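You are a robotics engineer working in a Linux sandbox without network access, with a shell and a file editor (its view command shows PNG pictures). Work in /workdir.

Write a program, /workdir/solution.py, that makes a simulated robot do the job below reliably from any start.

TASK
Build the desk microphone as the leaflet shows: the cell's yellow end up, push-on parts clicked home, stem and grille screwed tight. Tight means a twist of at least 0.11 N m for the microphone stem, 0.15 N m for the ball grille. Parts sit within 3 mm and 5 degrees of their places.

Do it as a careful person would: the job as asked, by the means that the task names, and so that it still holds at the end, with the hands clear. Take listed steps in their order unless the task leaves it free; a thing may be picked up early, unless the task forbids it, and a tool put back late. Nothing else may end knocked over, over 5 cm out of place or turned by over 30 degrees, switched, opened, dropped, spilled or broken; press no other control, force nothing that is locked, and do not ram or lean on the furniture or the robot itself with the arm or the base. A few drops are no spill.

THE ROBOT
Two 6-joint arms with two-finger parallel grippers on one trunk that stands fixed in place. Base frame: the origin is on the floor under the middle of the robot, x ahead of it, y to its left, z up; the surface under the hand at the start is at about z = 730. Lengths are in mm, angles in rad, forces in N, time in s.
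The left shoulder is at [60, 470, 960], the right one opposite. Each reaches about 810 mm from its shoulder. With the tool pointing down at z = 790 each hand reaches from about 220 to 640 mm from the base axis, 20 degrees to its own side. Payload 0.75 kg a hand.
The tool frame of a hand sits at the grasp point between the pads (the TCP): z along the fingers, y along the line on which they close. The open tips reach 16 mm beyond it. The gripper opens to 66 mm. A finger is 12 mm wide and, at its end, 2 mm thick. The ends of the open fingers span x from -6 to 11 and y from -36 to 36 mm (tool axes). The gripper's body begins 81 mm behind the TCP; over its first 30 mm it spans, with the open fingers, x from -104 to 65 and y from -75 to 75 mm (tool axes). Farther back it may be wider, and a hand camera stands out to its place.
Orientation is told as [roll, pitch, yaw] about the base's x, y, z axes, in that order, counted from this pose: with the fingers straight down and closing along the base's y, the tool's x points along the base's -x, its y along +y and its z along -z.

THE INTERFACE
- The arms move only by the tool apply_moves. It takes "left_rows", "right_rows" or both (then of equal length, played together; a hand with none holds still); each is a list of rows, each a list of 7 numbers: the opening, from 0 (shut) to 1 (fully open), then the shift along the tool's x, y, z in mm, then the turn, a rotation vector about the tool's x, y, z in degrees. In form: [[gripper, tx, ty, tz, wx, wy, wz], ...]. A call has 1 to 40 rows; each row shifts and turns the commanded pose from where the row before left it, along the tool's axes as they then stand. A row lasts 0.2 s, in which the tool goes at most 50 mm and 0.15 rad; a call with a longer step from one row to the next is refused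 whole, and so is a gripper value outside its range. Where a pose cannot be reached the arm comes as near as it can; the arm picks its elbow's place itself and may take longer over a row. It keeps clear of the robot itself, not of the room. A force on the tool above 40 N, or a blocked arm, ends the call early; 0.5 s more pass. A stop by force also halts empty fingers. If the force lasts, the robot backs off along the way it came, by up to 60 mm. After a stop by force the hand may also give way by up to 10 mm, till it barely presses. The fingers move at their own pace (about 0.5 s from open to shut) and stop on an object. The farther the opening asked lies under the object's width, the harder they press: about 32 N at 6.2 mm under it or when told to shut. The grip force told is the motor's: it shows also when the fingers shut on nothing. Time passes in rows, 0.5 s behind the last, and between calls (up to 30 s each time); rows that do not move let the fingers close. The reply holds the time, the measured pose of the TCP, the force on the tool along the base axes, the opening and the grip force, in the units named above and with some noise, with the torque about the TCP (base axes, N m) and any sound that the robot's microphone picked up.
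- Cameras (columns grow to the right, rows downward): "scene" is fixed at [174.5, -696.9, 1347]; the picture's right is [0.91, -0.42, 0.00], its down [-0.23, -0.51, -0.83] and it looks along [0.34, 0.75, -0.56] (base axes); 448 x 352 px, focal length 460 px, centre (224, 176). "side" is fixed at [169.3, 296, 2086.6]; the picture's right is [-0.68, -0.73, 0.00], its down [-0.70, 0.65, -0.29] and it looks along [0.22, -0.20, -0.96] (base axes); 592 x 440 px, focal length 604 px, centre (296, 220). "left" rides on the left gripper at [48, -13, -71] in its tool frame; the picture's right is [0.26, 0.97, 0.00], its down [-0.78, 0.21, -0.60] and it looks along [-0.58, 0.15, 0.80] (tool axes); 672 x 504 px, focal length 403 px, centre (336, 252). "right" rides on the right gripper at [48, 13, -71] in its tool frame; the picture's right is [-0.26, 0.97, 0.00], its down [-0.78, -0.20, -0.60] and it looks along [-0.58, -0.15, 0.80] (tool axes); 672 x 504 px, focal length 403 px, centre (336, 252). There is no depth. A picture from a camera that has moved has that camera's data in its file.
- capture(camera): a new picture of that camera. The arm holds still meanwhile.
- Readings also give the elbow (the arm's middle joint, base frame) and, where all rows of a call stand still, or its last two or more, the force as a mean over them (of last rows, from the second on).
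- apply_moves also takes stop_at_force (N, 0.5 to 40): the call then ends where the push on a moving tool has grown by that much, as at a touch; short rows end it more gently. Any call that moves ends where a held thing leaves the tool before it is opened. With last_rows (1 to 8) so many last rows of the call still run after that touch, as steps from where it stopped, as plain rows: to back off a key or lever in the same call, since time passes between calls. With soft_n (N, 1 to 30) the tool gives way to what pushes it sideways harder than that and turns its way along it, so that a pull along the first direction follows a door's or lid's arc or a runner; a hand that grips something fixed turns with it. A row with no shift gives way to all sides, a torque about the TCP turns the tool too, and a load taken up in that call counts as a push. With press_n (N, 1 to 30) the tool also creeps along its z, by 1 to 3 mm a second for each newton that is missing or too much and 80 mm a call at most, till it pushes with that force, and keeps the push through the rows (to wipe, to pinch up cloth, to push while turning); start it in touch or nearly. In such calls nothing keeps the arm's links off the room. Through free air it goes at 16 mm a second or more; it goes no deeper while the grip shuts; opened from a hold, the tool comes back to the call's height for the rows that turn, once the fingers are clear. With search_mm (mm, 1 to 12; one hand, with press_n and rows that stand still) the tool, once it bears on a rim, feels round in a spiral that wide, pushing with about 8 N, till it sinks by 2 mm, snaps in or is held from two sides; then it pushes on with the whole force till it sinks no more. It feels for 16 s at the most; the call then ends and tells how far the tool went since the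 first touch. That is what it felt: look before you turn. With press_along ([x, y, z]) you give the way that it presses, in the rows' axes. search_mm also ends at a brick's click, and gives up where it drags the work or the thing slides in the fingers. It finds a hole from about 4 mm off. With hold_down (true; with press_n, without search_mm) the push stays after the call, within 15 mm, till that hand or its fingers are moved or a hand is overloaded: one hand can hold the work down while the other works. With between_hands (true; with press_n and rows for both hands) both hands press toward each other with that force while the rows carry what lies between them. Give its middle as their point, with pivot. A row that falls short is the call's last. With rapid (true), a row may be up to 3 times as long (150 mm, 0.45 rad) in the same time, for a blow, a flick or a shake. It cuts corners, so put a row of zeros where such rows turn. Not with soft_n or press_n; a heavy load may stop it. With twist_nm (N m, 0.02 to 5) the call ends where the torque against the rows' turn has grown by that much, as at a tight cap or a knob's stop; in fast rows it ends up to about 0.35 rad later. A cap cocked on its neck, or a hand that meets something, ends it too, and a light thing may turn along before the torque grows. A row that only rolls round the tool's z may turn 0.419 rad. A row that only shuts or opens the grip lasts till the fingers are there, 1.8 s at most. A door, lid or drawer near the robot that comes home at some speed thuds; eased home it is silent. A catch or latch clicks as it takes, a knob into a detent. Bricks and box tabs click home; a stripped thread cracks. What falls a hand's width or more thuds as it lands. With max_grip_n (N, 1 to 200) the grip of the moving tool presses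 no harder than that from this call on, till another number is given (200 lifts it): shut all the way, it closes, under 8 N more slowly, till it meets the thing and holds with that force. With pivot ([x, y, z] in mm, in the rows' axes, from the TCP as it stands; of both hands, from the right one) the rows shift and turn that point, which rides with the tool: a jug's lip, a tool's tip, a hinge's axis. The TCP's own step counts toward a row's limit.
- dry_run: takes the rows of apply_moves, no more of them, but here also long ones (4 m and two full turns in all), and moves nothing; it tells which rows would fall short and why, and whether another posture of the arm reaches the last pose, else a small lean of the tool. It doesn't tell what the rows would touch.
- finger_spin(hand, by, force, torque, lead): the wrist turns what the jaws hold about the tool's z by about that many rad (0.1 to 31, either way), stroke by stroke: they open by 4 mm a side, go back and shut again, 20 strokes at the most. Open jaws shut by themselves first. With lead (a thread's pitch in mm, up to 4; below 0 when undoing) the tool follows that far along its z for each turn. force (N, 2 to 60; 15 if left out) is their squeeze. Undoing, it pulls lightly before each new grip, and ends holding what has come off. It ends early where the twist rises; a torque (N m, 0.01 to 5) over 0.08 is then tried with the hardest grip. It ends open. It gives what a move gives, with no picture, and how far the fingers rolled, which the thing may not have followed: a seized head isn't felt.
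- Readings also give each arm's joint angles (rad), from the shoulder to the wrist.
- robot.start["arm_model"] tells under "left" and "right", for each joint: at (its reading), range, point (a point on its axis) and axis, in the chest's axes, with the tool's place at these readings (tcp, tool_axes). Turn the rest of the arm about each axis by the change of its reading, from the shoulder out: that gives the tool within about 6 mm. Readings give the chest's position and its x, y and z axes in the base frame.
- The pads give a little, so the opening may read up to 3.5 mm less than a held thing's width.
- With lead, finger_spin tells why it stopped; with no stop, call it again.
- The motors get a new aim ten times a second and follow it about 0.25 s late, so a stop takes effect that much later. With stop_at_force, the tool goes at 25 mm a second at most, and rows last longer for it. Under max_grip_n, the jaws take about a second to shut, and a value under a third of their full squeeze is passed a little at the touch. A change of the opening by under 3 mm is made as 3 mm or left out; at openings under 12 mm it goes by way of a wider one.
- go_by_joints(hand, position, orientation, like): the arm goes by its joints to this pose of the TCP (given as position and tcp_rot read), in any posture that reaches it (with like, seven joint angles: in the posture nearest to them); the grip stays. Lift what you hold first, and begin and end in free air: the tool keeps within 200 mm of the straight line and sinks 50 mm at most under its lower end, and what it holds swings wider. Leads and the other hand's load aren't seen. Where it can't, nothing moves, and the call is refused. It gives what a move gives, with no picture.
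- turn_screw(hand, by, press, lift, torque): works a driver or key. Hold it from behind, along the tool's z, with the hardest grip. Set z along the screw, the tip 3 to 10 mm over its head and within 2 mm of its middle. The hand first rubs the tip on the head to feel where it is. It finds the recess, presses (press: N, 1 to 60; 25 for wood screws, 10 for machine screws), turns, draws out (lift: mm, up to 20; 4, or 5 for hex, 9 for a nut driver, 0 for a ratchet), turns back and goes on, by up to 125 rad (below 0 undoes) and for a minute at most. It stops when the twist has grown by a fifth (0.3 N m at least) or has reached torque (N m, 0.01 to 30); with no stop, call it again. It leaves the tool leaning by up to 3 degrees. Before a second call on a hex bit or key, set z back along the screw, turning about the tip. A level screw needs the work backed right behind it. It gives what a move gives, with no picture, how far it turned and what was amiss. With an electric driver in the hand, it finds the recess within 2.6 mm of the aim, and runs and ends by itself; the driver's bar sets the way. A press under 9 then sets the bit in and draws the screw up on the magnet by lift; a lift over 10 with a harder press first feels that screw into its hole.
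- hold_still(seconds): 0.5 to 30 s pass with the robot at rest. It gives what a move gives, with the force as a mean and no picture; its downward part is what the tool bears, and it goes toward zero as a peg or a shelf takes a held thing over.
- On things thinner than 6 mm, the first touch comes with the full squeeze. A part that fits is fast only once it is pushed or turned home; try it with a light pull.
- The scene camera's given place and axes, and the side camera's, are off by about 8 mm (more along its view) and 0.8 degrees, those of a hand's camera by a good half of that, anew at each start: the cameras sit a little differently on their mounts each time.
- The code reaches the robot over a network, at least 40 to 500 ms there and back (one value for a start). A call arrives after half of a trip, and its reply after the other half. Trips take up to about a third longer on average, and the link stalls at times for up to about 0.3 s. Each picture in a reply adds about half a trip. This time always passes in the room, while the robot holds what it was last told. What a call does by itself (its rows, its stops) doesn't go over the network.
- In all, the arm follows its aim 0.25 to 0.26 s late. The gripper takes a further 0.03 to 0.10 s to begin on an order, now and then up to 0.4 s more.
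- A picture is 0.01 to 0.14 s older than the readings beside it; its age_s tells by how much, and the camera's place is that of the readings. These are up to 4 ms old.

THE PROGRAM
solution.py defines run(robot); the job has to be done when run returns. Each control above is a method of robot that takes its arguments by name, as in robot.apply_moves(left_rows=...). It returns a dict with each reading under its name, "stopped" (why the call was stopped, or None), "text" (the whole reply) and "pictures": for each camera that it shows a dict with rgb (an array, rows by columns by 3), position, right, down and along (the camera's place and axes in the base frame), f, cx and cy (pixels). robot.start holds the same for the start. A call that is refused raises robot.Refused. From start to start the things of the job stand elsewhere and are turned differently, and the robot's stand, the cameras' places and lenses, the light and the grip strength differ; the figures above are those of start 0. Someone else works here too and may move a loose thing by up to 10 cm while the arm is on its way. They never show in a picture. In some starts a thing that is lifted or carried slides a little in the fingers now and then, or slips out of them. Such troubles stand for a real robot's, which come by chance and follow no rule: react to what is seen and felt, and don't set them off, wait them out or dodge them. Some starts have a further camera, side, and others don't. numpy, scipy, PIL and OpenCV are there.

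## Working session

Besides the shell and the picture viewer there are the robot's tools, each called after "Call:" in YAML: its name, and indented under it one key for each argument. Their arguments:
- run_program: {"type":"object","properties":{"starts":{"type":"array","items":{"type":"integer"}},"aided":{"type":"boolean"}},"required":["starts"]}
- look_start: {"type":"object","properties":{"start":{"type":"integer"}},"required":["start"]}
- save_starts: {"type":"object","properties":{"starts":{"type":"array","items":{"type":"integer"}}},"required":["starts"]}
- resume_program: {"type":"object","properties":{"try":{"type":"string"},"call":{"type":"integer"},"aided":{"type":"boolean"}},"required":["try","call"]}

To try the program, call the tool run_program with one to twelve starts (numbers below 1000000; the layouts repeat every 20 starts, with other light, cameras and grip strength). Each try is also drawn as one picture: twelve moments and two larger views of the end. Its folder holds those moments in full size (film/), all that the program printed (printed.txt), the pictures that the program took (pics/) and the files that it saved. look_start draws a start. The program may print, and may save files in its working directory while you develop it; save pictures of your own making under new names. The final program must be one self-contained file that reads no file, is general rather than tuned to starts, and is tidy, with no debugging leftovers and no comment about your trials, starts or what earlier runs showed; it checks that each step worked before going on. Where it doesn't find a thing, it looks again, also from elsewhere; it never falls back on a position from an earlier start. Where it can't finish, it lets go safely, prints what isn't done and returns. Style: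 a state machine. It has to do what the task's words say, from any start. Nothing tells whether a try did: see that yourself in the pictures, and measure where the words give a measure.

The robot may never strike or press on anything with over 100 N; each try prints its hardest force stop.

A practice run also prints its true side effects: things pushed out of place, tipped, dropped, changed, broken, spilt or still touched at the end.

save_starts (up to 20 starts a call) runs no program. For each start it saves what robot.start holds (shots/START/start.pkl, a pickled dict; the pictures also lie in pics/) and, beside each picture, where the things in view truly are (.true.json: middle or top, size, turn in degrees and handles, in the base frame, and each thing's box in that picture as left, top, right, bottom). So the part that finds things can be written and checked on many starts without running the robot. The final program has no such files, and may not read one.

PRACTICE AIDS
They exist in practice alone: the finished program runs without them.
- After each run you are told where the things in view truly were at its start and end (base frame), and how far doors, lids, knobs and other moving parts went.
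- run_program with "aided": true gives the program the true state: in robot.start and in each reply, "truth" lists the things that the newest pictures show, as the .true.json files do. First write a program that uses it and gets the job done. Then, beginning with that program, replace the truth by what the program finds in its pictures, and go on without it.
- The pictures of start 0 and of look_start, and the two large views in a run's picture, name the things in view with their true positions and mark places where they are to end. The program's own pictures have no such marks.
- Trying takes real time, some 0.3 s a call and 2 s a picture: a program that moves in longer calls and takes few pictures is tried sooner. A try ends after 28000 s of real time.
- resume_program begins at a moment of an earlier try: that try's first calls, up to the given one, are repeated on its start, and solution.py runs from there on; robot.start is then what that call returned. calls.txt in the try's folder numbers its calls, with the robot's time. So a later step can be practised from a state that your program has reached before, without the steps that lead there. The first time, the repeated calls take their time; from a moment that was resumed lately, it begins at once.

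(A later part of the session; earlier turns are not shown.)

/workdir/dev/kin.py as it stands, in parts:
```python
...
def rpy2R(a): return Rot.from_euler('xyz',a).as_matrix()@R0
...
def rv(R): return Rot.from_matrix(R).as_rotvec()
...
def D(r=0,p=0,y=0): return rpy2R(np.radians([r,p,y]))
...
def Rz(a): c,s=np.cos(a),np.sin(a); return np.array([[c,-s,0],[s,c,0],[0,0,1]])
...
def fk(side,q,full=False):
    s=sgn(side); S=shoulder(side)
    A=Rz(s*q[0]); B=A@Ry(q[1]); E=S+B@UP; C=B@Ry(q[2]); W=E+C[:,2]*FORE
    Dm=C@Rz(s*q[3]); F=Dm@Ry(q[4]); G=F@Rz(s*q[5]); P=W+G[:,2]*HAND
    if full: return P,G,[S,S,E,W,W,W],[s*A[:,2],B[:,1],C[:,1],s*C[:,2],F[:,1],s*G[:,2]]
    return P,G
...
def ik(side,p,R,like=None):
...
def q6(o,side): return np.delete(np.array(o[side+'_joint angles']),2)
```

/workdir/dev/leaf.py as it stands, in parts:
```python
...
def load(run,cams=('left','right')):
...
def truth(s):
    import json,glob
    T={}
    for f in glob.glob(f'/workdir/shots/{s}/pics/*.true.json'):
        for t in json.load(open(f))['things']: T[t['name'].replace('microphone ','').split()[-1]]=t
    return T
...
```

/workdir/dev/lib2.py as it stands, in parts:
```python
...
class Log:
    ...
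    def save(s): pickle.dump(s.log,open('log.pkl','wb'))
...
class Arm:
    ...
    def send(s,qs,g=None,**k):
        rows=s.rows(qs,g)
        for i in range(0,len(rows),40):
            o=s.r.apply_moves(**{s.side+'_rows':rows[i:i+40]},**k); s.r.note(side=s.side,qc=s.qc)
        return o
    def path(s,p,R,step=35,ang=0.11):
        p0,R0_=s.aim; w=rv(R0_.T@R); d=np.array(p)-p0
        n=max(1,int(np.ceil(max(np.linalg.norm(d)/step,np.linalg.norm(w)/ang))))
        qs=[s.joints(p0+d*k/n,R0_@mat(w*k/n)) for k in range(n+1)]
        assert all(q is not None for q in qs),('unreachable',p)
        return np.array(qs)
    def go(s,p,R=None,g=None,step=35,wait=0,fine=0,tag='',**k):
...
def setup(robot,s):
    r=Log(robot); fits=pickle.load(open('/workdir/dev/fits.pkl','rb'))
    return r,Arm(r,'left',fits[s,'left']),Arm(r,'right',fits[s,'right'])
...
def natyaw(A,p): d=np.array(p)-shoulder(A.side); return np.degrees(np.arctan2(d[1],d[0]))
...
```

```bash
cd /workdir; cat dev/x_1.py; echo ------; cat dev/geo.py; echo -----; cat dev/fing.py; echo ----; cat dev/leaf.py; echo ----; cat dev/leaf7.py; cat dev/mont.py
```

```text
def run(robot):
    r,L,R=setup(robot,11)
    try: main(r,L,R)
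    finally: r.save()
def main(r,L,R):
    T=things(r.last); c=lambda n:np.array(T[n]['centre'])
    R.go([300,-330,1020],D())
    st=c('base')*[1,1,0]+[22,0,767]; Rr=D(0,-12,natyaw(L,st)); tip=[3,0,15.75]
    L.go(*at(L,st+[0,0,40],Rr,tip),g=0.45,fine=1)
    L.go(*at(L,st,Rr,tip),step=10,fine=0.7); L.cap()
    grip(L,0); L.cap()
    L.go(*at(L,st+[-88,0,0],Rr,tip),step=8,wait=2); L.cap(); tr(r,'base stem barrel')
    L.aim=L.pose; L.go(*L.aim)
    grip(L,0.45)
    L.go(L.aim[0]+[0,0,80]); T.update(tr(r,'base stem barrel cap knob'))
    b=c('base')*[1,1,0]; Rb=Rz(np.radians(T['base']['yaw']+90))
    for n,post,top in (('cap',[-24,-28,0],772),('knob',[-24,28,0],775.3)):
        p=c(n)*[1,1,0]+[0,0,745]; Rr=D(0,0,natyaw(L,p))
        L.go(*at(L,p+[0,0,80],Rr,tip),g=0.6)
        L.go(*at(L,p+[0,0,25],Rr,tip),step=15,fine=0.7)
        L.go(*at(L,p,Rr,tip),step=6,fine=0.5); L.cap()
        grip(L,0); L.cap(); off=L.pose[1].T@(c(n)*[1,1,0]+[0,0,740]-L.pose[0]); off[1]=0; print('off',off)
        L.go(L.aim[0]+[0,0,80]); L.cap()
        t=b+Rb@post+[0,0,top]; Rr=D(0,0,natyaw(L,t))
        L.go(*at(L,t+[0,0,40],Rr,off))
        L.go(*at(L,t+[0,0,12],Rr,off),step=8,fine=0.7); L.cap()
        L.go(*at(L,t+[0,0,3],Rr,off),step=3,fine=0.4); L.cap()
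        for dz in (0,-3,-6,-9,-12,-16,-20,-25,-30,-36):
            o=L.go(*at(L,t+[0,0,dz],Rr,off),step=3,wait=2,tag=f'dz{dz}')
            if o['stopped']: break
        L.cap(); tr(r,'base '+n)
        L.aim=L.pose; L.go(*L.aim); grip(L,0.6); L.go(L.aim[0]+[0,0,60]); L.cap(); tr(r,'base '+n)
------
from leaf import *
def proj(p,X):
    Y=(np.asarray(X,float)-p['e']['Pc'])@p['e']['Rc']; return Y[...,:2]/Y[...,2:]*402.8+[335.5,251.5]
def rect(p,o,a,b,ra,rb,s=6,grid=10,gain=1.0):
    o,a,b=map(lambda v:np.array(v,float),(o,a,b))
    u=np.arange(ra[0],ra[1],1/s); v=np.arange(rb[1],rb[0],-1/s)
    uv=proj(p,o+u[None,:,None]*a+v[:,None,None]*b).astype(np.float32)
    im=np.clip(cv2.remap(p['bgr'],uv[...,0],uv[...,1],cv2.INTER_CUBIC)*gain,0,255).astype(np.uint8)
    for x in range(int(np.ceil(ra[0]/grid))*grid,ra[1],grid):
        cv2.putText(im,str(x),(int((x-ra[0])*s)+1,10),0,0.35,(0,255,255))
        for y in range(int(np.ceil(rb[0]/grid))*grid,rb[1],grid):
            cv2.drawMarker(im,(int(round((x-ra[0])*s)),int(round((rb[1]-y)*s))),(0,0,255),cv2.MARKER_CROSS,5); cv2.putText(im,str(y),(0,int((rb[1]-y)*s)),0,0.35,(0,255,255))
    return im
def tile(ims,cols,out='/workdir/v/a.png'):
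    h=max(i.shape[0] for i in ims); w=max(i.shape[1] for i in ims)
    ims=[cv2.copyMakeBorder(i,0,h-i.shape[0],0,w-i.shape[1],0) for i in ims]
    while len(ims)%cols: ims.append(ims[0]*0)
    cv2.imwrite(out,np.vstack([np.hstack(ims[r:r+cols]) for r in range(0,len(ims),cols)]))
def ray(p,uv): d=p['e']['Rc']@np.r_[(np.array(uv)-[335.5,251.5])/402.8,1]; return d/np.linalg.norm(d)
def prep(bgr): return cv2.GaussianBlur(np.sqrt(bgr.astype(np.float32)+4)*16,(0,0),0.8)
def edges(img,uv,n,k):
    t=np.arange(-k-1,k+1.01,0.5); tan=n[:,::-1]*[1,-1]; prof=0
    for a in (-1,0,1):
        q=(uv[:,None]+tan[:,None]*a+n[:,None]*t[None,:,None]).astype(np.float32)
        prof=prof+cv2.remap(img,q[...,0],q[...,1],cv2.INTER_LINEAR,borderMode=cv2.BORDER_REPLICATE)/3
    g=np.linalg.norm(prof[:,2:]-prof[:,:-2],axis=2); t=t[1:-1]
    pk=(g[:,1:-1]>=g[:,2:])&(g[:,1:-1]>g[:,:-2])
    sc=np.where(pk,g[:,1:-1]*np.exp(-0.5*(t[1:-1]/k)**2),0); j=sc.argmax(1)+1; i=np.arange(len(uv))
    a,b,c=g[i,j-1],g[i,j],g[i,j+1]
    return t[j]+0.25*(a-c)/np.minimum(a-2*b+c,-1e-6),np.where(sc.max(1)>0,b,0)
-----
from geo import *
from scipy.optimize import least_squares
fits=pickle.load(open('fits.pkl','rb')); V=[]
for s in (0,5,11):
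    ps=load(f'003_start{s}')
    for c in ('left','right'):
        for p in [p for p in ps if p['cam']==c][-5:]:
            if p['o'][c+'_width']>15: V.append((s,c,p,prep(p['bgr']),p['o'][c+'_width']))
keys=list(fits)
def segs(g,w,c):
    xa,xb,zt,dy,th,al,sl,be,ga,dz=g; out=[]
    far=1 if c=='left' else -1
    for sy in (1,-1):
        A=np.array([xa,w/2+dy,zt]); B=np.array([xb,w/2+dy,zt]); A2=A+[0,th,dz]
        L=[(A,B,0.15,0.85,8),(B,B+np.array([-al,sl,-1])*25,0.08,1,14),(A2,A2+np.array([be,ga,-1])*20,0.08,1,14)]
        for a,b,t0,t1,n in L:
            t=np.linspace(t0,t1,n)[:,None]; out.append(np.c_[(a+(b-a)*t)*[1,sy,1],np.tile((b-a)*[1,sy,1],(n,1))])
    return np.vstack(out)
def pr(X,s,c,d):
    x=fits[s,c]; Y=(X-CAMT[c]-x[6:9]*100-d[:3])@(mat(x[9:12]+[0,0,d[3]])@CAMR[c]); return Y[:,:2]/Y[:,2:]*402.8+[335.5,251.5]
z=np.r_[[8,-3,17,0.5,1.5,0.35,0,0.35,0.5,0],np.zeros(24)]
def cur(z,v):
    s,c,p,img,w=v; S=segs(z[:10],w,c); k=keys.index((s,c)); d=z[10+4*k:14+4*k]
    uv=pr(S[:,:3],s,c,d); t=pr(S[:,:3]+S[:,3:]*1e-3,s,c,d)-uv; t/=np.linalg.norm(t,axis=1,keepdims=True); return uv,t[:,::-1]*[1,-1]
for k in (14,10,6,4,3,2,2):
    obs=[]
    for v in V:
        uv,n=cur(z,v); o,g=edges(v[3],uv,n,k); obs.append((uv+n*o[:,None],n,g>6))
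    f=lambda z:np.concatenate([(((cur(z,v)[0]-q)*n).sum(1)*m) for v,(q,n,m) in zip(V,obs)]+[z[10:]*np.tile([3,3,3,100],6),[z[9]*3]])
    r=least_squares(f,z,loss='cauchy',f_scale=max(0.3,k/6)); z=r.x
    print(k,np.round(z[:10],3),np.median(abs(r.fun)))
print(np.round(z[10:].reshape(6,4)*[1,1,1,57.3],2))
ims=[]
for v in V[0:8:2]+V[-8::2]:
    im=cv2.resize(np.clip(v[2]['bgr']*1.5,0,255).astype(np.uint8),None,fx=1,fy=1)
    for u in cur(z,v)[0]: cv2.circle(im,tuple(np.round(u).astype(int)),1,(0,0,255),-1)
    ims.append(im[100:380,110:560])
tile(ims,4)
----
import sys; sys.path.insert(0,'/workdir/dev')
from kin import *
np.set_printoptions(suppress=True,linewidth=200)
def load(run,cams=('left','right')):
    log=pickle.load(open(f'/workdir/runs/{run}/log.pkl','rb')); out=[]
    for i,e in enumerate(log):
        if 'left_position' in e['out']: last=e['out']
        for c,p in e['out'].get('pictures',{}).items():
            if c in cams:
                d=dict(p); d['bgr']=cv2.imdecode(p['png'],1); d['rgb']=d['bgr'][:,:,::-1]; d['cam']=c; d['i']=i; d['o']=last; d['e']=e; d['run']=run
                d['Rc']=np.array([p['right'],p['down'],p['along']]).T; d['pc']=np.array(p['position'])
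                out.append(d)
    return out
S=2.0; M=10  # texture: px per mm, margin
def K(f=402.8): return np.array([[f,0,335.5],[0,f,251.5],[0,0,1.]])
A=np.array([[S,0,M*S],[0,S,M*S],[0,0,1.]])   # leaflet mm (u right, v down) -> texture px
SZ=(int((420+2*M)*S),int((297+2*M)*S))
def Hof(r,t): R=mat(r); return K()@np.c_[R[:,0],R[:,1],t]@np.linalg.inv(A)
def fmask(ps):
    mx=np.percentile(np.array([p['bgr'].max(2) for p in ps if p['o'][p['cam']+'_width']>60]),92,axis=0)
    return cv2.dilate((mx<95).astype(np.uint8),np.ones((9,9),np.uint8))
def warp(p,r,t,img=None):
    H=Hof(r,t); fl=cv2.WARP_INVERSE_MAP|cv2.INTER_CUBIC
    w=cv2.warpPerspective(p['bgr'] if img is None else img,H,SZ,flags=fl)
    m=cv2.warpPerspective(1-p['fm'],H,SZ,flags=cv2.WARP_INVERSE_MAP|cv2.INTER_NEAREST)
    return w,m
def ng(w,m):
    g=cv2.cvtColor(w,cv2.COLOR_BGR2GRAY).astype(np.float32)
    mm=m.copy(); mm[:30]=0; mm[-30:]=0; mm[:,:30]=0; mm[:,-30:]=0
    return g/np.percentile(g[mm>0],80) if mm.sum()>100 else g
def track(p,tex,pts,r,t,rad=10,hw=14):
    w,m=warp(p,r,t); g=ng(w,m); ids=[];uv=[]; H=Hof(r,t)
    for k,(x,y) in enumerate(pts):
        a=hw+rad
        if x<a or y<a or x>=SZ[0]-a or y>=SZ[1]-a or m[y-hw-2:y+hw+3,x-hw-2:x+hw+3].min()==0: continue
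        c=cv2.matchTemplate(g[y-a:y+a+1,x-a:x+a+1],tex[y-hw:y+hw+1,x-hw:x+hw+1],cv2.TM_CCOEFF_NORMED)
        _,v,_,(i,j)=cv2.minMaxLoc(c)
        if v<0.85 or min(i,j)==0 or max(i,j)==2*rad: continue
        gx=(c[j,i+1]-c[j,i-1])/2; gy=(c[j+1,i]-c[j-1,i])/2
        Hs=np.array([[c[j,i+1]+c[j,i-1]-2*v,(c[j+1,i+1]+c[j-1,i-1]-c[j+1,i-1]-c[j-1,i+1])/4],[0,c[j+1,i]+c[j-1,i]-2*v]]); Hs[1,0]=Hs[0,1]
        if np.linalg.eigvalsh(Hs).max()>-1e-3: continue
        d=-np.linalg.solve(Hs,[gx,gy])
        if np.abs(d).max()>1: continue
        q=H@[x+i-rad+d[0],y+j-rad+d[1],1]; ids.append(k); uv.append(q[:2]/q[2])
    return np.array(ids,int),np.array(uv)
def pnp(X,uv,r,t):
    X3=np.c_[X,np.zeros(len(X))]; keep=np.ones(len(X),bool)
    for th in (3,1.5,1.0,1.0):
        _,r,t=cv2.solvePnP(X3[keep],uv[keep],K(),None,r.reshape(3,1).copy(),t.reshape(3,1).copy(),True); r=r.ravel(); t=t.ravel()
        e=np.linalg.norm(cv2.projectPoints(X3,r,t,K(),None)[0][:,0]-uv,axis=1); keep=e<th
        if keep.sum()<10: return None
    return r,t,keep,np.sqrt(np.mean(e[keep]**2))
sift=cv2.SIFT_create(contrastThreshold=0.02)
def leafworld(bx,by,tilt=30):
    a=np.radians(tilt); Rl=np.array([[0,-1,0],[-np.sin(a),0,-np.cos(a)],[np.cos(a),0,-np.sin(a)]]).T
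    return Rl,np.array([bx+123+297*np.sin(a),by+210,745+297*np.cos(a)])
def initial(p,kp,des,Rl,pl):
    R=p['Rc'].T@Rl; t=p['Rc'].T@(pl-p['pc']); r=rv(R)
    w,m=warp(p,r,t)
    if m.sum()<20000: return None
    k2,d2=sift.detectAndCompute(cv2.cvtColor(w,cv2.COLOR_BGR2GRAY),cv2.erode(m,np.ones((7,7),np.uint8)))
    if d2 is None or len(k2)<10: return None
    ms=[a for a,b in cv2.BFMatcher().knnMatch(d2,des,k=2) if a.distance<0.8*b.distance and np.hypot(*np.subtract(k2[a.queryIdx].pt,kp[a.trainIdx].pt))<120]
    if len(ms)<10: return None
    uv=cv2.perspectiveTransform(np.array([[k2[a.queryIdx].pt for a in ms]]),Hof(r,t))[0]
    X=np.array([kp[a.trainIdx].pt for a in ms])/S-M
    okk,r,t,inl=cv2.solvePnPRansac(np.c_[X,np.zeros(len(X))],uv,K(),None,r.reshape(3,1).copy(),t.reshape(3,1).copy(),True,reprojectionError=3)
    if not okk or len(inl)<8: return None
    return r.ravel(),t.ravel()
def poses(run,bx,by,fms=None):
    tex,t8,m,pts=pickle.load(open('/workdir/dev/tex.pkl','rb')); kp,des=sift.detectAndCompute(t8,m); X=pts/S-M
    ps=load(run); Rl,pl=leafworld(bx,by)
    for c in ('left','right'):
        q=[p for p in ps if p['cam']==c]; fm=fmask(q)
        for p in q: p['fm']=fm
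    for p in ps:
        rt=initial(p,kp,des,Rl,pl)
        if rt is None: continue
        for rep in range(3):
            ids,uv=track(p,tex,pts,*rt); res=pnp(X[ids],uv,*rt) if len(ids)>15 else None
            if res is None: break
            rt=res[:2]
        if res is None: continue
        p['r'],p['t']=rt; p['n']=res[2].sum(); p['rms']=res[3]; p['X']=X[ids][res[2]]; p['uv']=uv[res[2]]
    return ps
def truth(s):
    import json,glob
    T={}
    for f in glob.glob(f'/workdir/shots/{s}/pics/*.true.json'):
        for t in json.load(open(f))['things']: T[t['name'].replace('microphone ','').split()[-1]]=t
    return T
CAMR={'left':mat([-0.5441,-0.4188,1.2639]),'right':mat([-0.4487,-0.5827,1.7593])}
CAMT={'left':np.array([48.0,-12.7,-70.6]),'right':np.array([48.0,12.7,-70.6])}
def truecam(p):
    Rl,pl,sc=pickle.load(open('/workdir/dev/leafpose.pkl','rb'))
    R=Rl@mat(p['r']).T; return pl+p['b']-R@p['t']*sc,R
----
from leaf import *
from scipy.optimize import least_squares
ps=pickle.load(open('cal.pkl','rb')); Rl,pl,sc=pickle.load(open('leafpose.pkl','rb'))
def readq(p):
    c=p['cam']; Rr=p['Rc']@CAMR[c].T; Pr=p['pc']-Rr@CAMT[c]; q=ik(c,Pr,Rr,like=q6(p['o'],c))
    return q if q is not None else q6(p['o'],c)
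def model(p,x):
    c=p['cam']; q=p['q']+x[:6]
    P,R=fk(c,q); S=shoulder(c); T=mat(np.r_[x[15:17],0])
    return S+T@(P+R@(CAMT[c]+x[6:9]*100)-S)+x[12:15]*100,T@R@mat(x[9:12])@CAMR[c]
tiles=[]; fits={}
for s in (0,5,11):
  for c in ('left','right'):
    g=[p for p in ps if p['s']==s and p['cam']==c and p['n']>25 and p['i']>0]
    for p in g:
        p['q']=readq(p); p['W']=pl+p['b']+np.c_[p['X'],np.zeros(len(p['X']))]@Rl.T*sc
    w=np.ones(17)*0.1; w[9:12]=20; w[6:9]=3
    def res(p,x):
        P,R=model(p,x); Y=(p['W']-P)@R; return (Y[:,:2]/Y[:,2:]*402.8+[335.5,251.5]-p['uv']).ravel()/np.sqrt(len(Y))
    for rep in range(4):
        r=least_squares(lambda x:np.concatenate([res(p,x) for p in g]+[x*w]),np.zeros(17)); x=r.x
        e=np.array([np.linalg.norm(res(p,x)) for p in g]); 
        if s==5 and c=='right' and rep==0:
            for p,a in zip(g,e): 
                if a>2: print(p['i'],round(a,1),np.round(p['q'],2),p['n'],p['rms'],np.round(res(p,x).reshape(-1,2).mean(0)*np.sqrt(p['n']),1),p['age_s'])
        if rep<3: g=[p for p,a in zip(g,e) if a<2.5*np.median(e)]
    print(s,c,len(g),'rms',np.round(np.sqrt((e**2).mean()),2),'off',np.round(np.degrees(x[:6]),1),'cam',np.round(x[6:9]*100,1),np.round(np.degrees(x[9:12]),1),'sh',np.round(x[12:15]*100,1),np.round(np.degrees(x[15:17]),2))
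    fits[s,c]=x
    p=[p for p in load(f'003_start{s}') if p['cam']==c][-4]; im=cv2.resize(np.clip(p['bgr']*1.5,0,255).astype(np.uint8),None,fx=3,fy=3,interpolation=cv2.INTER_CUBIC); wd=p['o'][c+'_width']
    for sy in (-1,1):
        for sx in (-6,6):
            Y=(np.array([sx,sy*wd/2,16])-CAMT[c]-x[6:9]*100)@(mat(x[9:12])@CAMR[c]); u=Y[:2]/Y[2]*402.8+[335.5,251.5]
            cv2.circle(im,tuple(np.round(u*3+1).astype(int)),3,(0,0,255),-1)
    tiles.append(im[120*3:280*3,230*3:440*3])
cv2.imwrite('../v/a.png',np.vstack([np.hstack(tiles[0::2]),np.hstack(tiles[1::2])])); pickle.dump(fits,open('fits.pkl','wb'))
import sys,cv2,numpy as np,os
# usage: mont.py out cols scale rot files...
out,cols,sc,rot=sys.argv[1],int(sys.argv[2]),float(sys.argv[3]),int(sys.argv[4])
ims=[]
for f in sys.argv[5:]:
    crop=None
    if ':' in f: f,c=f.split(':'); crop=list(map(int,c.split(',')))
    i=cv2.imread(f)
    if crop: i=i[crop[1]:crop[3],crop[0]:crop[2]]
    if rot: i=i[::-1,::-1].copy()
    i=cv2.resize(i,None,fx=sc,fy=sc,interpolation=cv2.INTER_CUBIC if sc>1 else cv2.INTER_AREA)
    cv2.putText(i,os.path.basename(f)[:-4],(3,14),0,0.5,(0,255,255),1)
    ims.append(i)
h=max(i.shape[0] for i in ims); w=max(i.shape[1] for i in ims)
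ims=[cv2.copyMakeBorder(i,0,h-i.shape[0],0,w-i.shape[1],0) for i in ims]
while len(ims)%cols: ims.append(ims[0]*0)
cv2.imwrite(out,np.vstack([np.hstack(ims[r:r+cols]) for r in range(0,len(ims),cols)]))
```

View /workdir/start0/pics/000_scene.png

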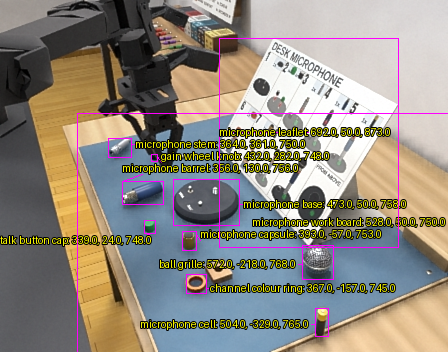

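```bash
cd /workdir; cat > dev/lay.py <<'E'
import sys; sys.path.insert(0,'/workdir/dev')
from leaf import *
for s in range(20):
    T=truth(s); b=np.array(T['base']['centre'])
    print(s,'base',b[:2].round(), ' '.join(f"{n}({T[n]['centre'][0]:.0f},{T[n]['centre'][1]:.0f}"+(f",y{T[n]['yaw']:.0f}" if n in('stem','barrel') else '')+")" for n in 'cap knob stem barrel cell ring capsule grille'.split() if n in T))
print(list(T))
E
python dev/lay.py; python - <<'E'
import pickle,cv2
tex=pickle.load(open('/workdir/dev/tex.pkl','rb'))
cv2.imwrite('/workdir/v/a.png',tex[1])
E
python dev/mont.py v/b.png 4 0.9 0 shots/{0,1,2,3,4,5,6,7,8,9,10,11}/pics/*scene.png
```

```text
0 base [473.  50.] cap(339,24) knob(432,282) stem(364,361,y39) barrel(356,130,y9) cell(504,-329) ring(367,-157) capsule(393,-57) grille(572,-218)
1 base [ 423. -100.] cap(378,150) knob(424,266) stem(535,208,y-117) barrel(303,257,y-4) cell(501,-209) ring(339,-434) capsule(293,-88) grille(315,-235)
2 base [423. -50.] cap(409,322) knob(525,195) stem(305,279,y-114) barrel(400,250,y-81) cell(324,-19) ring(319,-293) capsule(464,-160) grille(543,-322)
3 base [473. -50.] cap(364,-74) knob(487,57) stem(353,307,y-121) barrel(442,128,y8) cell(360,-150) ring(468,-262) capsule(510,-390) grille(556,-270)
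4 base [ 423. -100.] cap(457,225) knob(451,276) stem(420,82,y119) barrel(321,233,y45) cell(467,22) ring(387,-350) capsule(291,-384) grille(431,-449)
5 base [423.   0.] cap(350,-128) knob(401,316) stem(352,328,y140) barrel(321,139,y-126) cell(315,-240) ring(496,-143) capsule(416,-125) grille(466,-317)
6 base [473. 100.] cap(564,356) knob(457,441) stem(441,348,y-59) barrel(517,257,y-11) cell(458,-102) ring(382,-187) capsule(554,-118) grille(531,-271)
7 base [373. 100.] cap(380,450) knob(414,202) stem(318,461,y-161) barrel(278,253,y-166) cell(273,-244) ring(443,-199) capsule(282,-139) grille(297,-23)
8 base [423. 100.] cap(316,81) knob(374,242) stem(302,349,y125) barrel(469,441,y-153) cell(422,-274) ring(307,-46) capsule(486,-269) grille(505,-196)
9 base [473. -50.] cap(414,215) knob(549,72) stem(486,113,y-166) barrel(374,290,y49) cell(374,-396) ring(428,-196) capsule(488,50) grille(554,-313)
10 base [423. 100.] cap(388,398) knob(508,201) stem(525,347,y126) barrel(427,472,y171) cell(291,-49) ring(514,-197) capsule(392,-59) grille(351,-242)
11 base [423.   0.] cap(298,245) knob(333,108) stem(379,137,y169) barrel(412,305,y50) cell(466,-96) ring(497,-271) capsule(518,-322) grille(306,-217)
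12 base [523.   0.] cap(436,127) knob(418,-5) stem(560,368,y-7) barrel(521,152,y-161) cell(485,-333) ring(562,-311) capsule(390,-319) grille(552,-191)
13 base [423. -50.] cap(292,54) knob(449,193) stem(415,326,y-127) barrel(514,198,y2) cell(349,-148) ring(360,-306) capsule(290,-332) grille(421,-216)
14 base [423. -50.] cap(490,109) knob(453,54) stem(399,149,y-162) barrel(438,312,y52) cell(391,-169) ring(325,-312) capsule(486,-399) grille(537,-313)
15 base [423. 100.] cap(469,198) knob(363,224) stem(411,252,y177) barrel(521,384,y38) cell(391,-63) ring(496,-256) capsule(385,-216) grille(310,47)
16 base [423.   0.] cap(320,369) knob(340,234) stem(419,370,y62) barrel(398,209,y-138) cell(412,-210) ring(307,-265) capsule(348,-131) grille(417,-125)
17 base [ 423. -100.] cap(317,-81) knob(526,166) stem(447,238,y39) barrel(413,169,y-43) cell(335,12) ring(501,-388) capsule(299,-39) grille(375,-224)
18 base [373. 100.] cap(419,227) knob(344,238) stem(464,298,y-66) barrel(296,318,y-127) cell(361,-104) ring(483,-188) capsule(346,-68) grille(373,-174)
19 base [423. -50.] cap(450,184) knob(375,342) stem(508,216,y91) barrel(430,262,y39) cell(351,60) ring(422,-234) capsule(405,-404) grille(505,-243)
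['cell', 'ring', 'knob', 'cap', 'stem', 'barrel', 'grille', 'capsule', 'base', 'board', 'leaflet']
```

View /workdir/v/a.png

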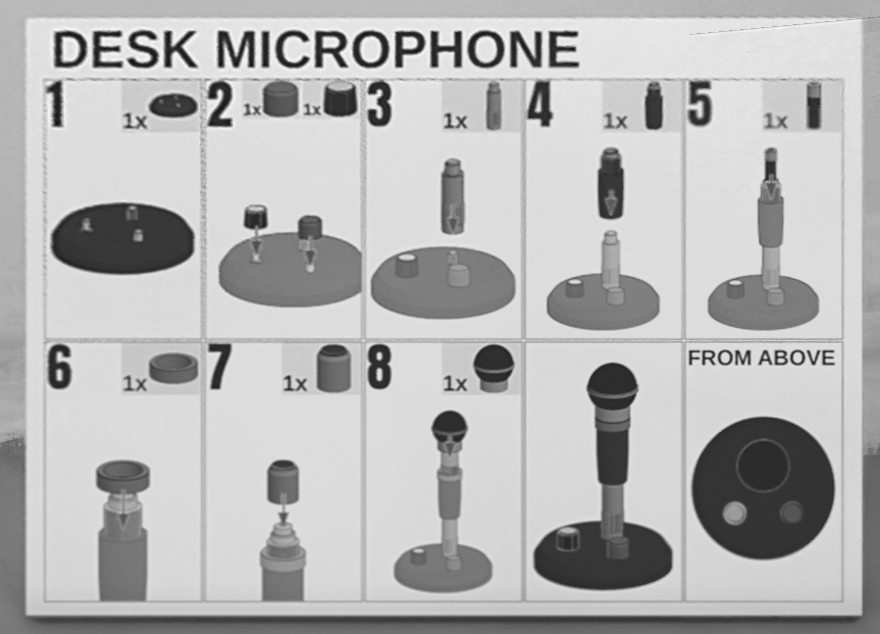

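View /workdir/v/b.png

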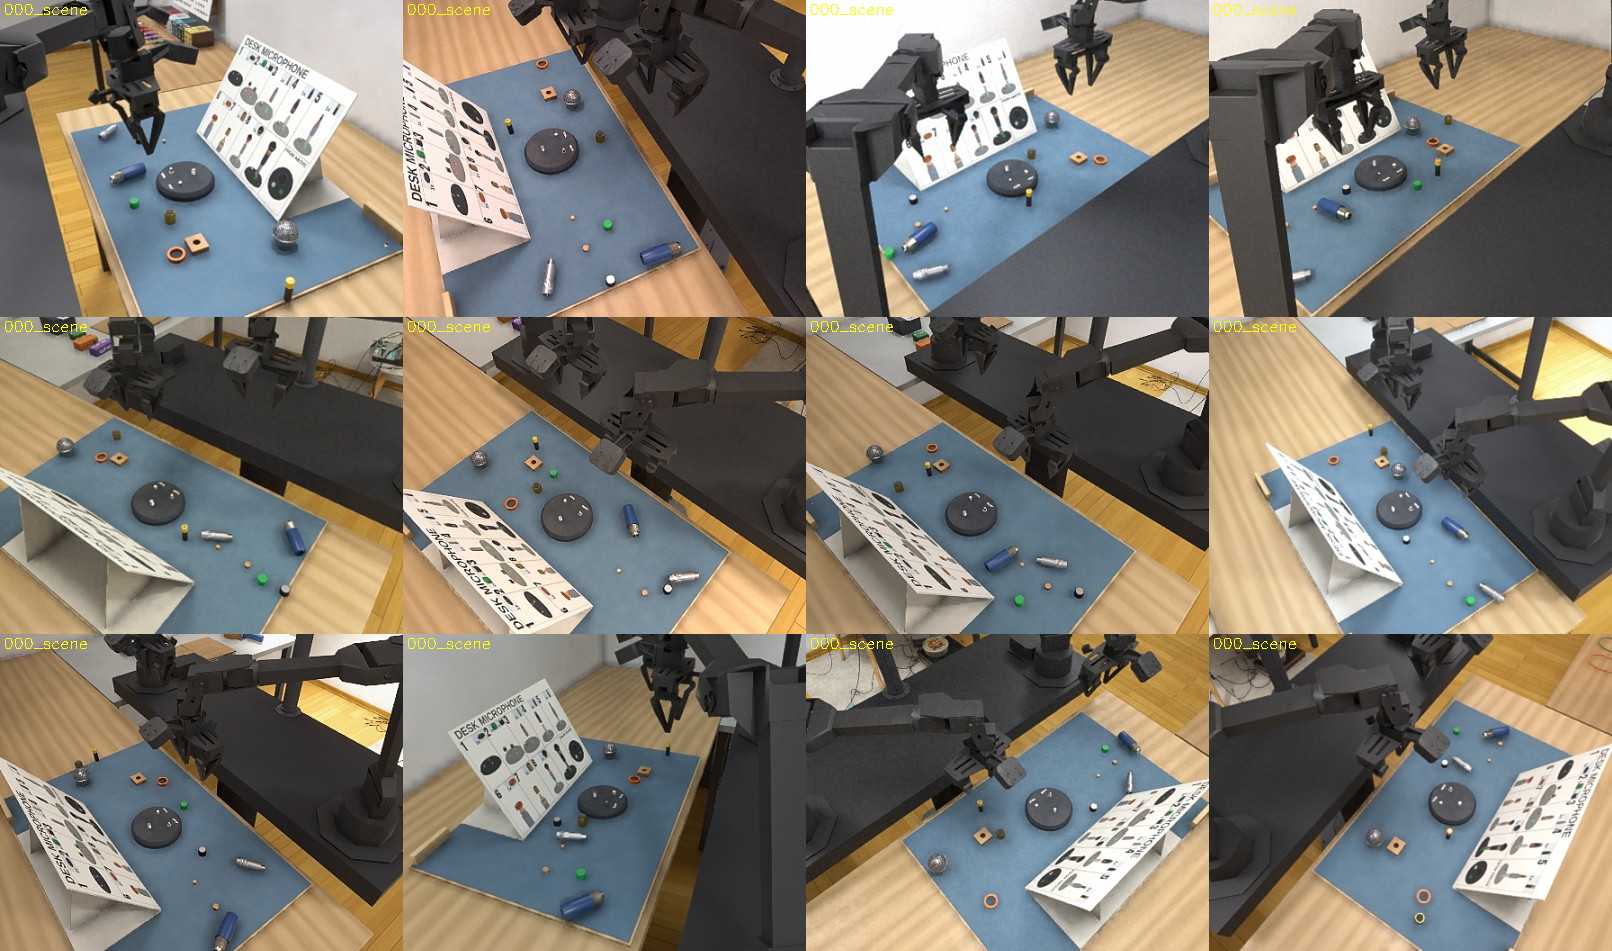

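```bash
cd /workdir; cat > dev/x_3.py <<'E'
def run(robot):
    r,L,R=setup(robot,11)
    try: main(r,L,R)
    finally: r.save()
def main(r,L,R):
    R.go([300,-330,1020],D())
    p=np.array([380,70,860.]); L.go(p,D(0,0,natyaw(L,p)),wait=2)
    for wig in (0,1):
      for j in range(5):
        for sg in (1,-1):
            e=np.zeros(6); e[j]=sg
            L.send([L.qc+e*0.015*k for k in (1,2,3,3,3)]); out=[]; q0=L.q; c0=L.qc.copy()
            for k in range(8):
                q=L.qc+e*0.0015
                L.send([q+[0,0,0,0,0,0.03*wig],q,q]); out.append(L.q-q0)
            out=np.array(out)*1e3
            print('wig',wig,'j',j+1,sg,'lag0',np.round((c0-q0)[j]*1e3,1),np.round(out[:,j]*sg,1),'others',np.round(out[-1],1))
E
cat dev/kin.py dev/lib2.py dev/x_3.py > solution.py
```

```text
(no output)
```

Call:
run_program:
  starts: [11]
  aided: true

```text
start 11: the program ran to its end; ended at 248 s after 182 calls; force stops 0; side effects: none; picture: runs/007_start11/film.png
truly, at the start (base frame, mm): microphone cell middle [466.0, -96.0, 765.0], turned 103.0 degrees; channel colour ring middle [497.0, -271.0, 745.0], turned 168.0 degrees; gain wheel knob middle [333.0, 108.0, 748.0], turned -64.0 degrees; talk button cap middle [298.0, 245.0, 748.0], turned 142.0 degrees; microphone stem middle [379.0, 137.0, 750.0], turned 169.0 degrees; microphone barrel middle [412.0, 305.0, 756.0], turned 50.0 degrees; ball grille middle [306.0, -217.0, 768.0], turned -7.0 degrees; microphone capsule middle [518.0, -322.0, 753.0], turned -51.0 degrees; microphone base middle [423.0, 0.0, 758.0], turned -90.0 degrees; microphone work board middle [478.0, 0.0, 750.0], turned -90.0 degrees; microphone leaflet middle [642.0, 0.0, 873.0], turned -90.0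 degrees
truly, at the end (base frame, mm): microphone cell middle [466.0, -96.0, 765.0], turned 103.0 degrees; channel colour ring middle [497.0, -271.0, 745.0], turned 168.0 degrees; gain wheel knob middle [333.0, 108.0, 748.0], turned -64.0 degrees; talk button cap middle [298.0, 245.0, 748.0], turned 142.0 degrees; microphone stem middle [379.0, 137.0, 750.0], turned 169.0 degrees; microphone barrel middle [412.0, 305.0, 756.0], turned 50.0 degrees; ball grille middle [306.0, -217.0, 768.0], turned -7.0 degrees; microphone capsule middle [518.0, -322.0, 753.0], turned -51.0 degrees; microphone base middle [423.0, 0.0, 758.0], turned -90.0 degrees; microphone work board middle [478.0, 0.0, 750.0], turned -90.0 degrees; microphone leaflet middle [642.0, 0.0, 873.0], turned -90.0 degrees
1 r  at [ 298.  -329.9 1021.5] err [-2.   0.1  1.5] [ 1.   0.  -0.3] F [3.3, 2.3, 1.2] Tz -0.08 w 66.1 0.1 
2 l  at [379.4  69.3 857.3] err [-0.6 -0.7 -2.7] [0.2 0.1 0.3] F [-4.4, 5.4, 1.4] Tz 0.1 w 66.1 0.0 
wig 0 j 1 1 lag0 3.6 [0.2 0.9 1.8 3.5 4.8 6.3 7.5 9.9] others [ 9.9  1.7 -3.9  1.9 -0.3 -9.7]
wig 0 j 1 -1 lag0 0.7 [0.1 0.3 1.9 3.3 3.4 4.8 6.5 8.3] others [-8.3  4.8 -5.6  1.   7.7 -2.1]
wig 0 j 2 1 lag0 4.0 [ 1.7  1.2  7.3  7.7  7.7 11.4 12.8 13.7] others [-0.  13.7 -4.9 -0.3  6.2 -0.3]
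wig 0 j 2 -1 lag0 -26.1 [ 0.5  2.4  7.1 11.9 12.2 13.  13.1 13.3] others [ -0.7 -13.3  -0.    3.6   1.4   0.2]
wig 0 j 3 1 lag0 13.0 [7.1 7.5 7.1 9.  8.5 8.4 8.8 6.8] others [-1.1 -2.2  6.8  2.   6.5  0. ]
wig 0 j 3 -1 lag0 4.9 [ 1.   3.1  4.4  6.6 12.  12.2 13.9 12.4] others [ -0.8  -2.2 -12.4  -2.8  -2.6  -1.8]
wig 0 j 4 1 lag0 -2.8 [-0.  -0.  -0.  -0.  -0.   9.5  9.5 11.7] others [-0.4 -3.3  1.  11.7  0.4 -0.9]
wig 0 j 4 -1 lag0 -7.1 [-0.   5.3  6.3  6.3  6.3 13.7 13.7 13.7] others [  0.6  -1.6  -0.2 -13.7  -2.5   0.8]
wig 0 j 5 1 lag0 -1.5 [0.2 0.2 0.2 4.4 4.4 4.3 4.7 8.4] others [-1.1 -1.7  2.2 -0.3  8.4 -2.5]
wig 0 j 5 -1 lag0 -8.3 [ 0.9  2.7  1.8  0.6  5.7  6.5 12.9 12.9] others [  0.1  -0.6  -1.5   0.2 -12.9   0.7]
wig 1 j 1 1 lag0 4.4 [ 1.   2.6  4.8  6.6  8.2  9.2  9.4 10.8] others [10.8 -1.8  2.6  0.3 -3.1 10.9]
wig 1 j 1 -1 lag0 -2.9 [ 0.1  1.8  4.8  6.2  6.6  8.6 10.5 12. ] others [-12.   -1.3  -2.9   1.2   2.3  -0.5]
wig 1 j 2 1 lag0 4.0 [ 5.   6.7  7.3  8.  10.5 12.  15.5 15.1] others [-0.5 15.1 -6.  -0.1  3.   2.4]
wig 1 j 2 -1 lag0 -20.6 [ 1.2  2.8  2.6  4.5  3.8  4.4 11.8 12.4] others [ -1.1 -12.4   0.2   2.3   1.1  -2.9]
wig 1 j 3 1 lag0 9.8 [ 5.5  6.2  4.6  6.9  8.1 13.9 12.6 15.5] others [-0.7 -2.7 15.5 -0.3 -0.7  1.5]
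wig 1 j 3 -1 lag0 9.3 [ 0.9  1.3 -0.7  0.5  2.   0.2  3.9  4. ] others [ -0.4  -2.   -4.   -0.9 -10.2  -1.6]
wig 1 j 4 1 lag0 -1.8 [ 0.1  0.  -0.8 10.6 10.8 12.8 12.9 14.9] others [-0.3 -2.5 -0.6 14.9  1.2  0.1]
wig 1 j 4 -1 lag0 -5.1 [ 4.2  2.2  6.3  6.3  9.4  9.5 11.6 11.7] others [  0.3  -0.8  -1.2 -11.7   7.7  -0.5]
wig 1 j 5 1 lag0 2.3 [11.4 11.8  7.4  9.7 16.3 13.4 23.  23.2] others [ 0.1 -0.4 -4.6  0.2 23.2  2.8]
wig 1 j 5 -1 lag0 -9.9 [ 7.6  4.2 13.6 13.7 11.2 10.5 12.8 14.7] others [  0.7  -0.2  -1.1   1.2 -14.7  -0.8]
```

```bash
cd /workdir; head -c 1500 runs/007_start11/calls.txt; cat > dev/plot.py <<'E'
import cv2,numpy as np
def plot(series,out='/workdir/v/a.png',W=1400,H=170,names=None):
    ims=[]
    for k,ys in enumerate(series):
        im=np.full((H,W,3),255,np.uint8); ys=[np.asarray(y,float) for y in ys]
        lo=min(y.min() for y in ys); hi=max(y.max() for y in ys)+1e-9
        f=lambda v:(H-8-(v-lo)/(hi-lo)*(H-16))
        if lo<0<hi: cv2.line(im,(0,int(f(0))),(W,int(f(0))),(200,200,200))
        for y,c in zip(ys,[(200,0,0),(0,0,220),(0,150,0),(0,0,0)]):
            P=np.c_[np.linspace(50,W-5,len(y)),f(y)].round().astype(np.int32); cv2.polylines(im,[P],False,c,1,cv2.LINE_AA)
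            if len(y)<400:
                for p in P: cv2.circle(im,tuple(map(int,p)),1,c,-1)
        cv2.putText(im,f'{hi:.1f}',(0,12),0,0.4,(0,0,0)); cv2.putText(im,f'{lo:.1f}',(0,H-3),0,0.4,(0,0,0)); cv2.putText(im,str(names[k] if names else k),(0,H//2),0,0.5,(0,0,0))
        cv2.line(im,(0,H-1),(W,H-1),(0,0,0)); ims.append(im)
    cv2.imwrite(out,np.vstack(ims))
E
cat > dev/t.py <<'E'
from kin import *; from plot import plot
np.set_printoptions(suppress=True,linewidth=200,precision=2)
log=pickle.load(open('../runs/007_start11/log.pkl','rb'))[2:]
qc=np.array([e['qc'] for e in log]); qr=np.array([q6(e['out'],'left') for e in log])
q=np.array([ik('left',e['out']['left_position'],rpy2R(e['out']['left_tcp_rot']),like=e['qc']) for e in log])
print((q-qr).std(0)*1e3)
plot([[(qc-q)[:,j]*1e3,(qc-qc[0])[:,j]*1e3/4] for j in range(6)])
print(log[5]['out']['text'])
E
cd dev; python t.py
```

```text
1 1.9 s apply_moves
2 4.8 s apply_moves
3 6.5 s apply_moves
4 7.8 s apply_moves
5 9.1 s apply_moves
6 10.4 s apply_moves
7 11.7 s apply_moves
8 13.0 s apply_moves
9 14.4 s apply_moves
10 15.7 s apply_moves
11 17.0 s apply_moves
12 18.6 s apply_moves
13 19.9 s apply_moves
14 21.2 s apply_moves
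15 22.5 s apply_moves
16 23.8 s apply_moves
17 25.1 s apply_moves
18 26.4 s apply_moves
19 27.7 s apply_moves
20 29.0 s apply_moves
21 30.7 s apply_moves
22 32.0 s apply_moves
23 33.3 s apply_moves
24 34.6 s apply_moves
25 35.9 s apply_moves
26 37.2 s apply_moves
27 38.5 s apply_moves
28 39.8 s apply_moves
29 41.1 s apply_moves
30 42.8 s apply_moves
31 44.1 s apply_moves
32 45.4 s apply_moves
33 46.7 s apply_moves
34 48.0 s apply_moves
35 49.4 s apply_moves
36 50.7 s apply_moves
37 52.0 s apply_moves
38 53.2 s apply_moves
39 54.9 s apply_moves
40 56.2 s apply_moves
41 57.5 s apply_moves
42 58.9 s apply_moves
43 60.2 s apply_moves
44 61.5 s apply_moves
45 62.8 s apply_moves
46 64.1 s apply_moves
47 65.3 s apply_moves
48 67.0 s apply_moves
49 68.4 s apply_moves
50 69.7 s apply_moves
51 71.0 s apply_moves
52 72.3 s apply_moves
53 73.6 s apply_moves
54 75.0 s apply_moves
55 76.3 s apply_moves
56 77.6 s apply_moves
57 79.4 s apply_moves
58 80.6 s apply_moves
59 81.9 s apply_moves
60 83.2 s apply_moves
61 84.5 s apply_moves
62 85.9 s apply_moves
63 87.2 s apply_moves
64 88.5 s apply_moves
65 89.8 s apply_moves
66 91.5 s apply_moves
67 92.8 s apply_moves
68 94.1 s apply_moves
69 95.5 s apply_mo[0.62 0.83 1.18 0.84 1.21 1.08]
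clock: 11.7
left_position: [367.4, 57.5, 858.0]
left_tcp_rot: [0.056, 0.025, -0.983]
left_ft_force: [-1.6, 3.9, 0.5]
left_mean force: [-3.23, 4.62, 0.15]
left_wrist_torque: [0.07, 0.01, 0.06]
left_width: 66.1
left_grasp_force: 0.0
left_joint angles: [0.953, 0.682, 0.0, 1.22, -0.061, 1.264, -0.012]
left_elbow: [196.9, 278.0, 1155.1]
right_position: [295.3, -331.0, 1020.9]
right_tcp_rot: [0.031, 0.017, -0.018]
right_ft_force: [2.0, 2.3, 0.7]
right_mean force: [2.78, 2.19, 0.24]
right_wrist_torque: [0.0, -0.05, -0.04]
right_width: 66.1
right_grasp_force: 0.1
right_joint angles: [0.506, -0.274, 0.0, 1.993, 0.037, 1.422, 0.518]
right_elbow: [38.9, -481.1, 1265.0]
left joints allow a turn about the tool's z of: [2.967, -2.967]
chest position: [-0.0, -0.1, 960.0]
chest axes: [[1.0, 0.0, 0.0], [0.0, 1.0, 0.0], [0.0, 0.0, 1.0]]
```

View /workdir/v/a.png

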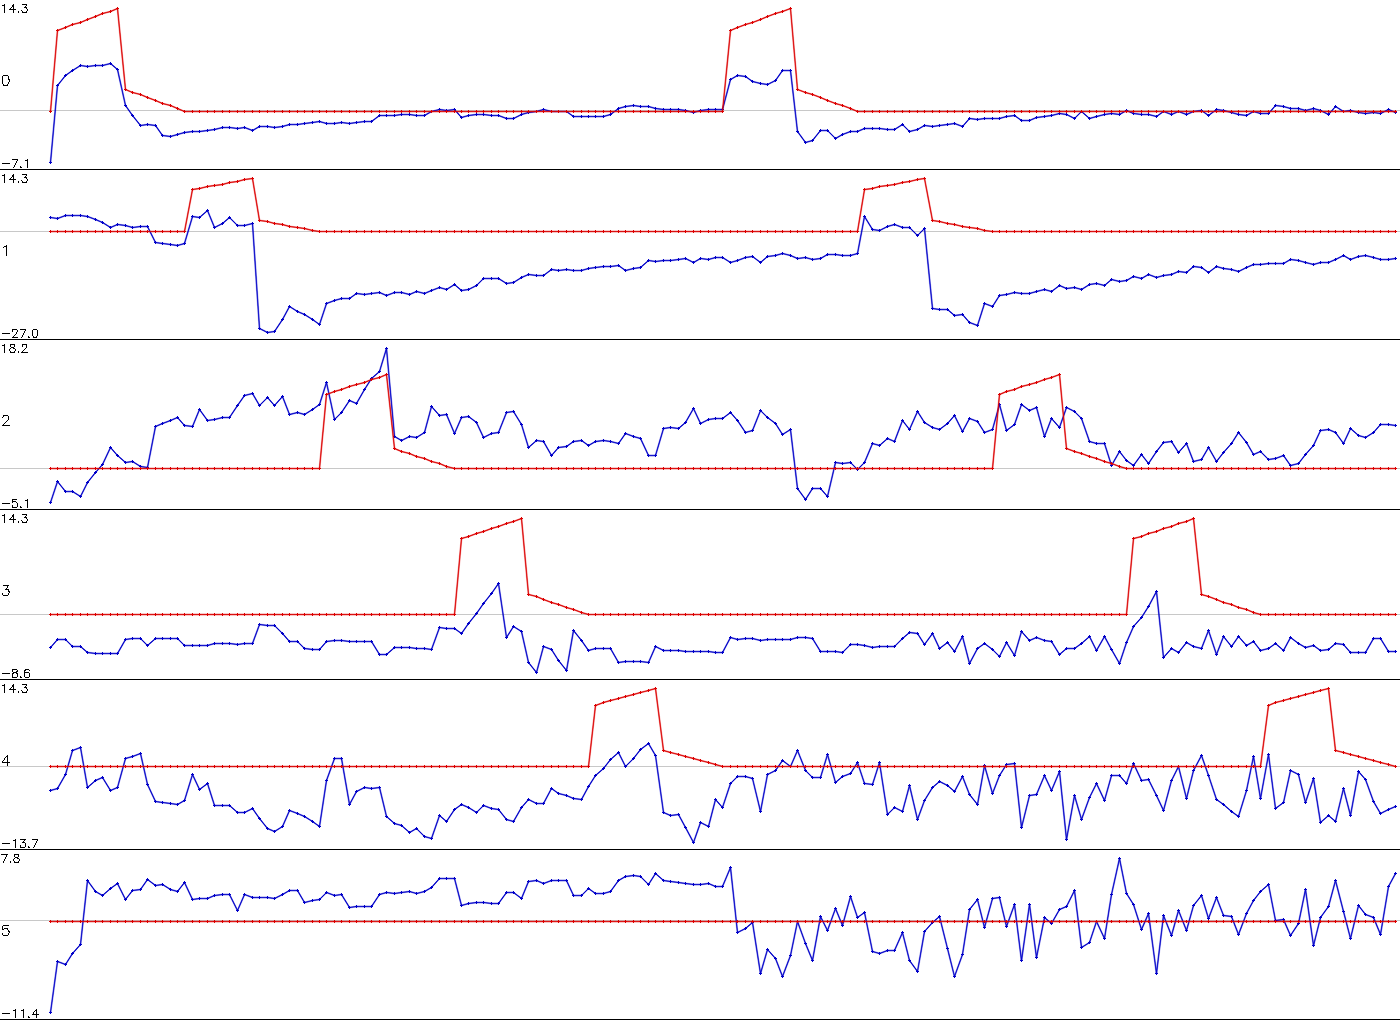

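```bash
cd /workdir/dev; cat > t.py <<'E'
from kin import *; from plot import plot
np.set_printoptions(suppress=True,linewidth=200,precision=2)
log=pickle.load(open('../runs/007_start11/log.pkl','rb'))[2:]
F=[fk('left',e['qc']) for e in log]
A=Rz(-0.9)
dp=np.array([(np.array(e['out']['left_position'])-f[0])@A for e,f in zip(log,F)])
dr=np.array([rv(rpy2R(e['out']['left_tcp_rot'])@f[1].T)@A for e,f in zip(log,F)])*1e3
plot([[dp[:,j]] for j in range(3)]+[[dr[:,j]] for j in range(3)])
print(np.array([e['out']['right_position'] for e in log])[::12])
print(np.array([e['out']['right_tcp_rot'] for e in log])[::12]*1e3)
E
python t.py
```

```text
[[ 295.8 -330.5 1021.1]
 [ 294.8 -331.4 1020.8]
 [ 294.6 -332.1 1021. ]
 [ 294.5 -332.3 1021.3]
 [ 294.5 -332.2 1021.6]
 [ 294.5 -332.3 1021.8]
 [ 294.5 -332.4 1021.9]
 [ 294.4 -332.4 1022.1]
 [ 294.4 -332.4 1022.1]
 [ 294.4 -332.4 1022.2]
 [ 294.4 -332.4 1022.2]
 [ 294.4 -332.4 1022.2]
 [ 294.4 -332.4 1022.2]
 [ 294.3 -332.4 1022.2]
 [ 294.3 -332.4 1022.2]
 [ 294.3 -332.4 1022.2]]
[[ 31.  17. -18.]
 [ 31.  17. -18.]
 [ 33.  18. -19.]
 [ 33.  18. -19.]
 [ 33.  16. -19.]
 [ 35.  16. -19.]
 [ 35.  16. -19.]
 [ 35.  16. -19.]
 [ 35.  16. -17.]
 [ 35.  14. -17.]
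 [ 35.  14. -17.]
 [ 35.  14. -17.]
 [ 35.  14. -17.]
 [ 35.  14. -17.]
 [ 35.  14. -17.]
 [ 35.  14. -17.]]
```

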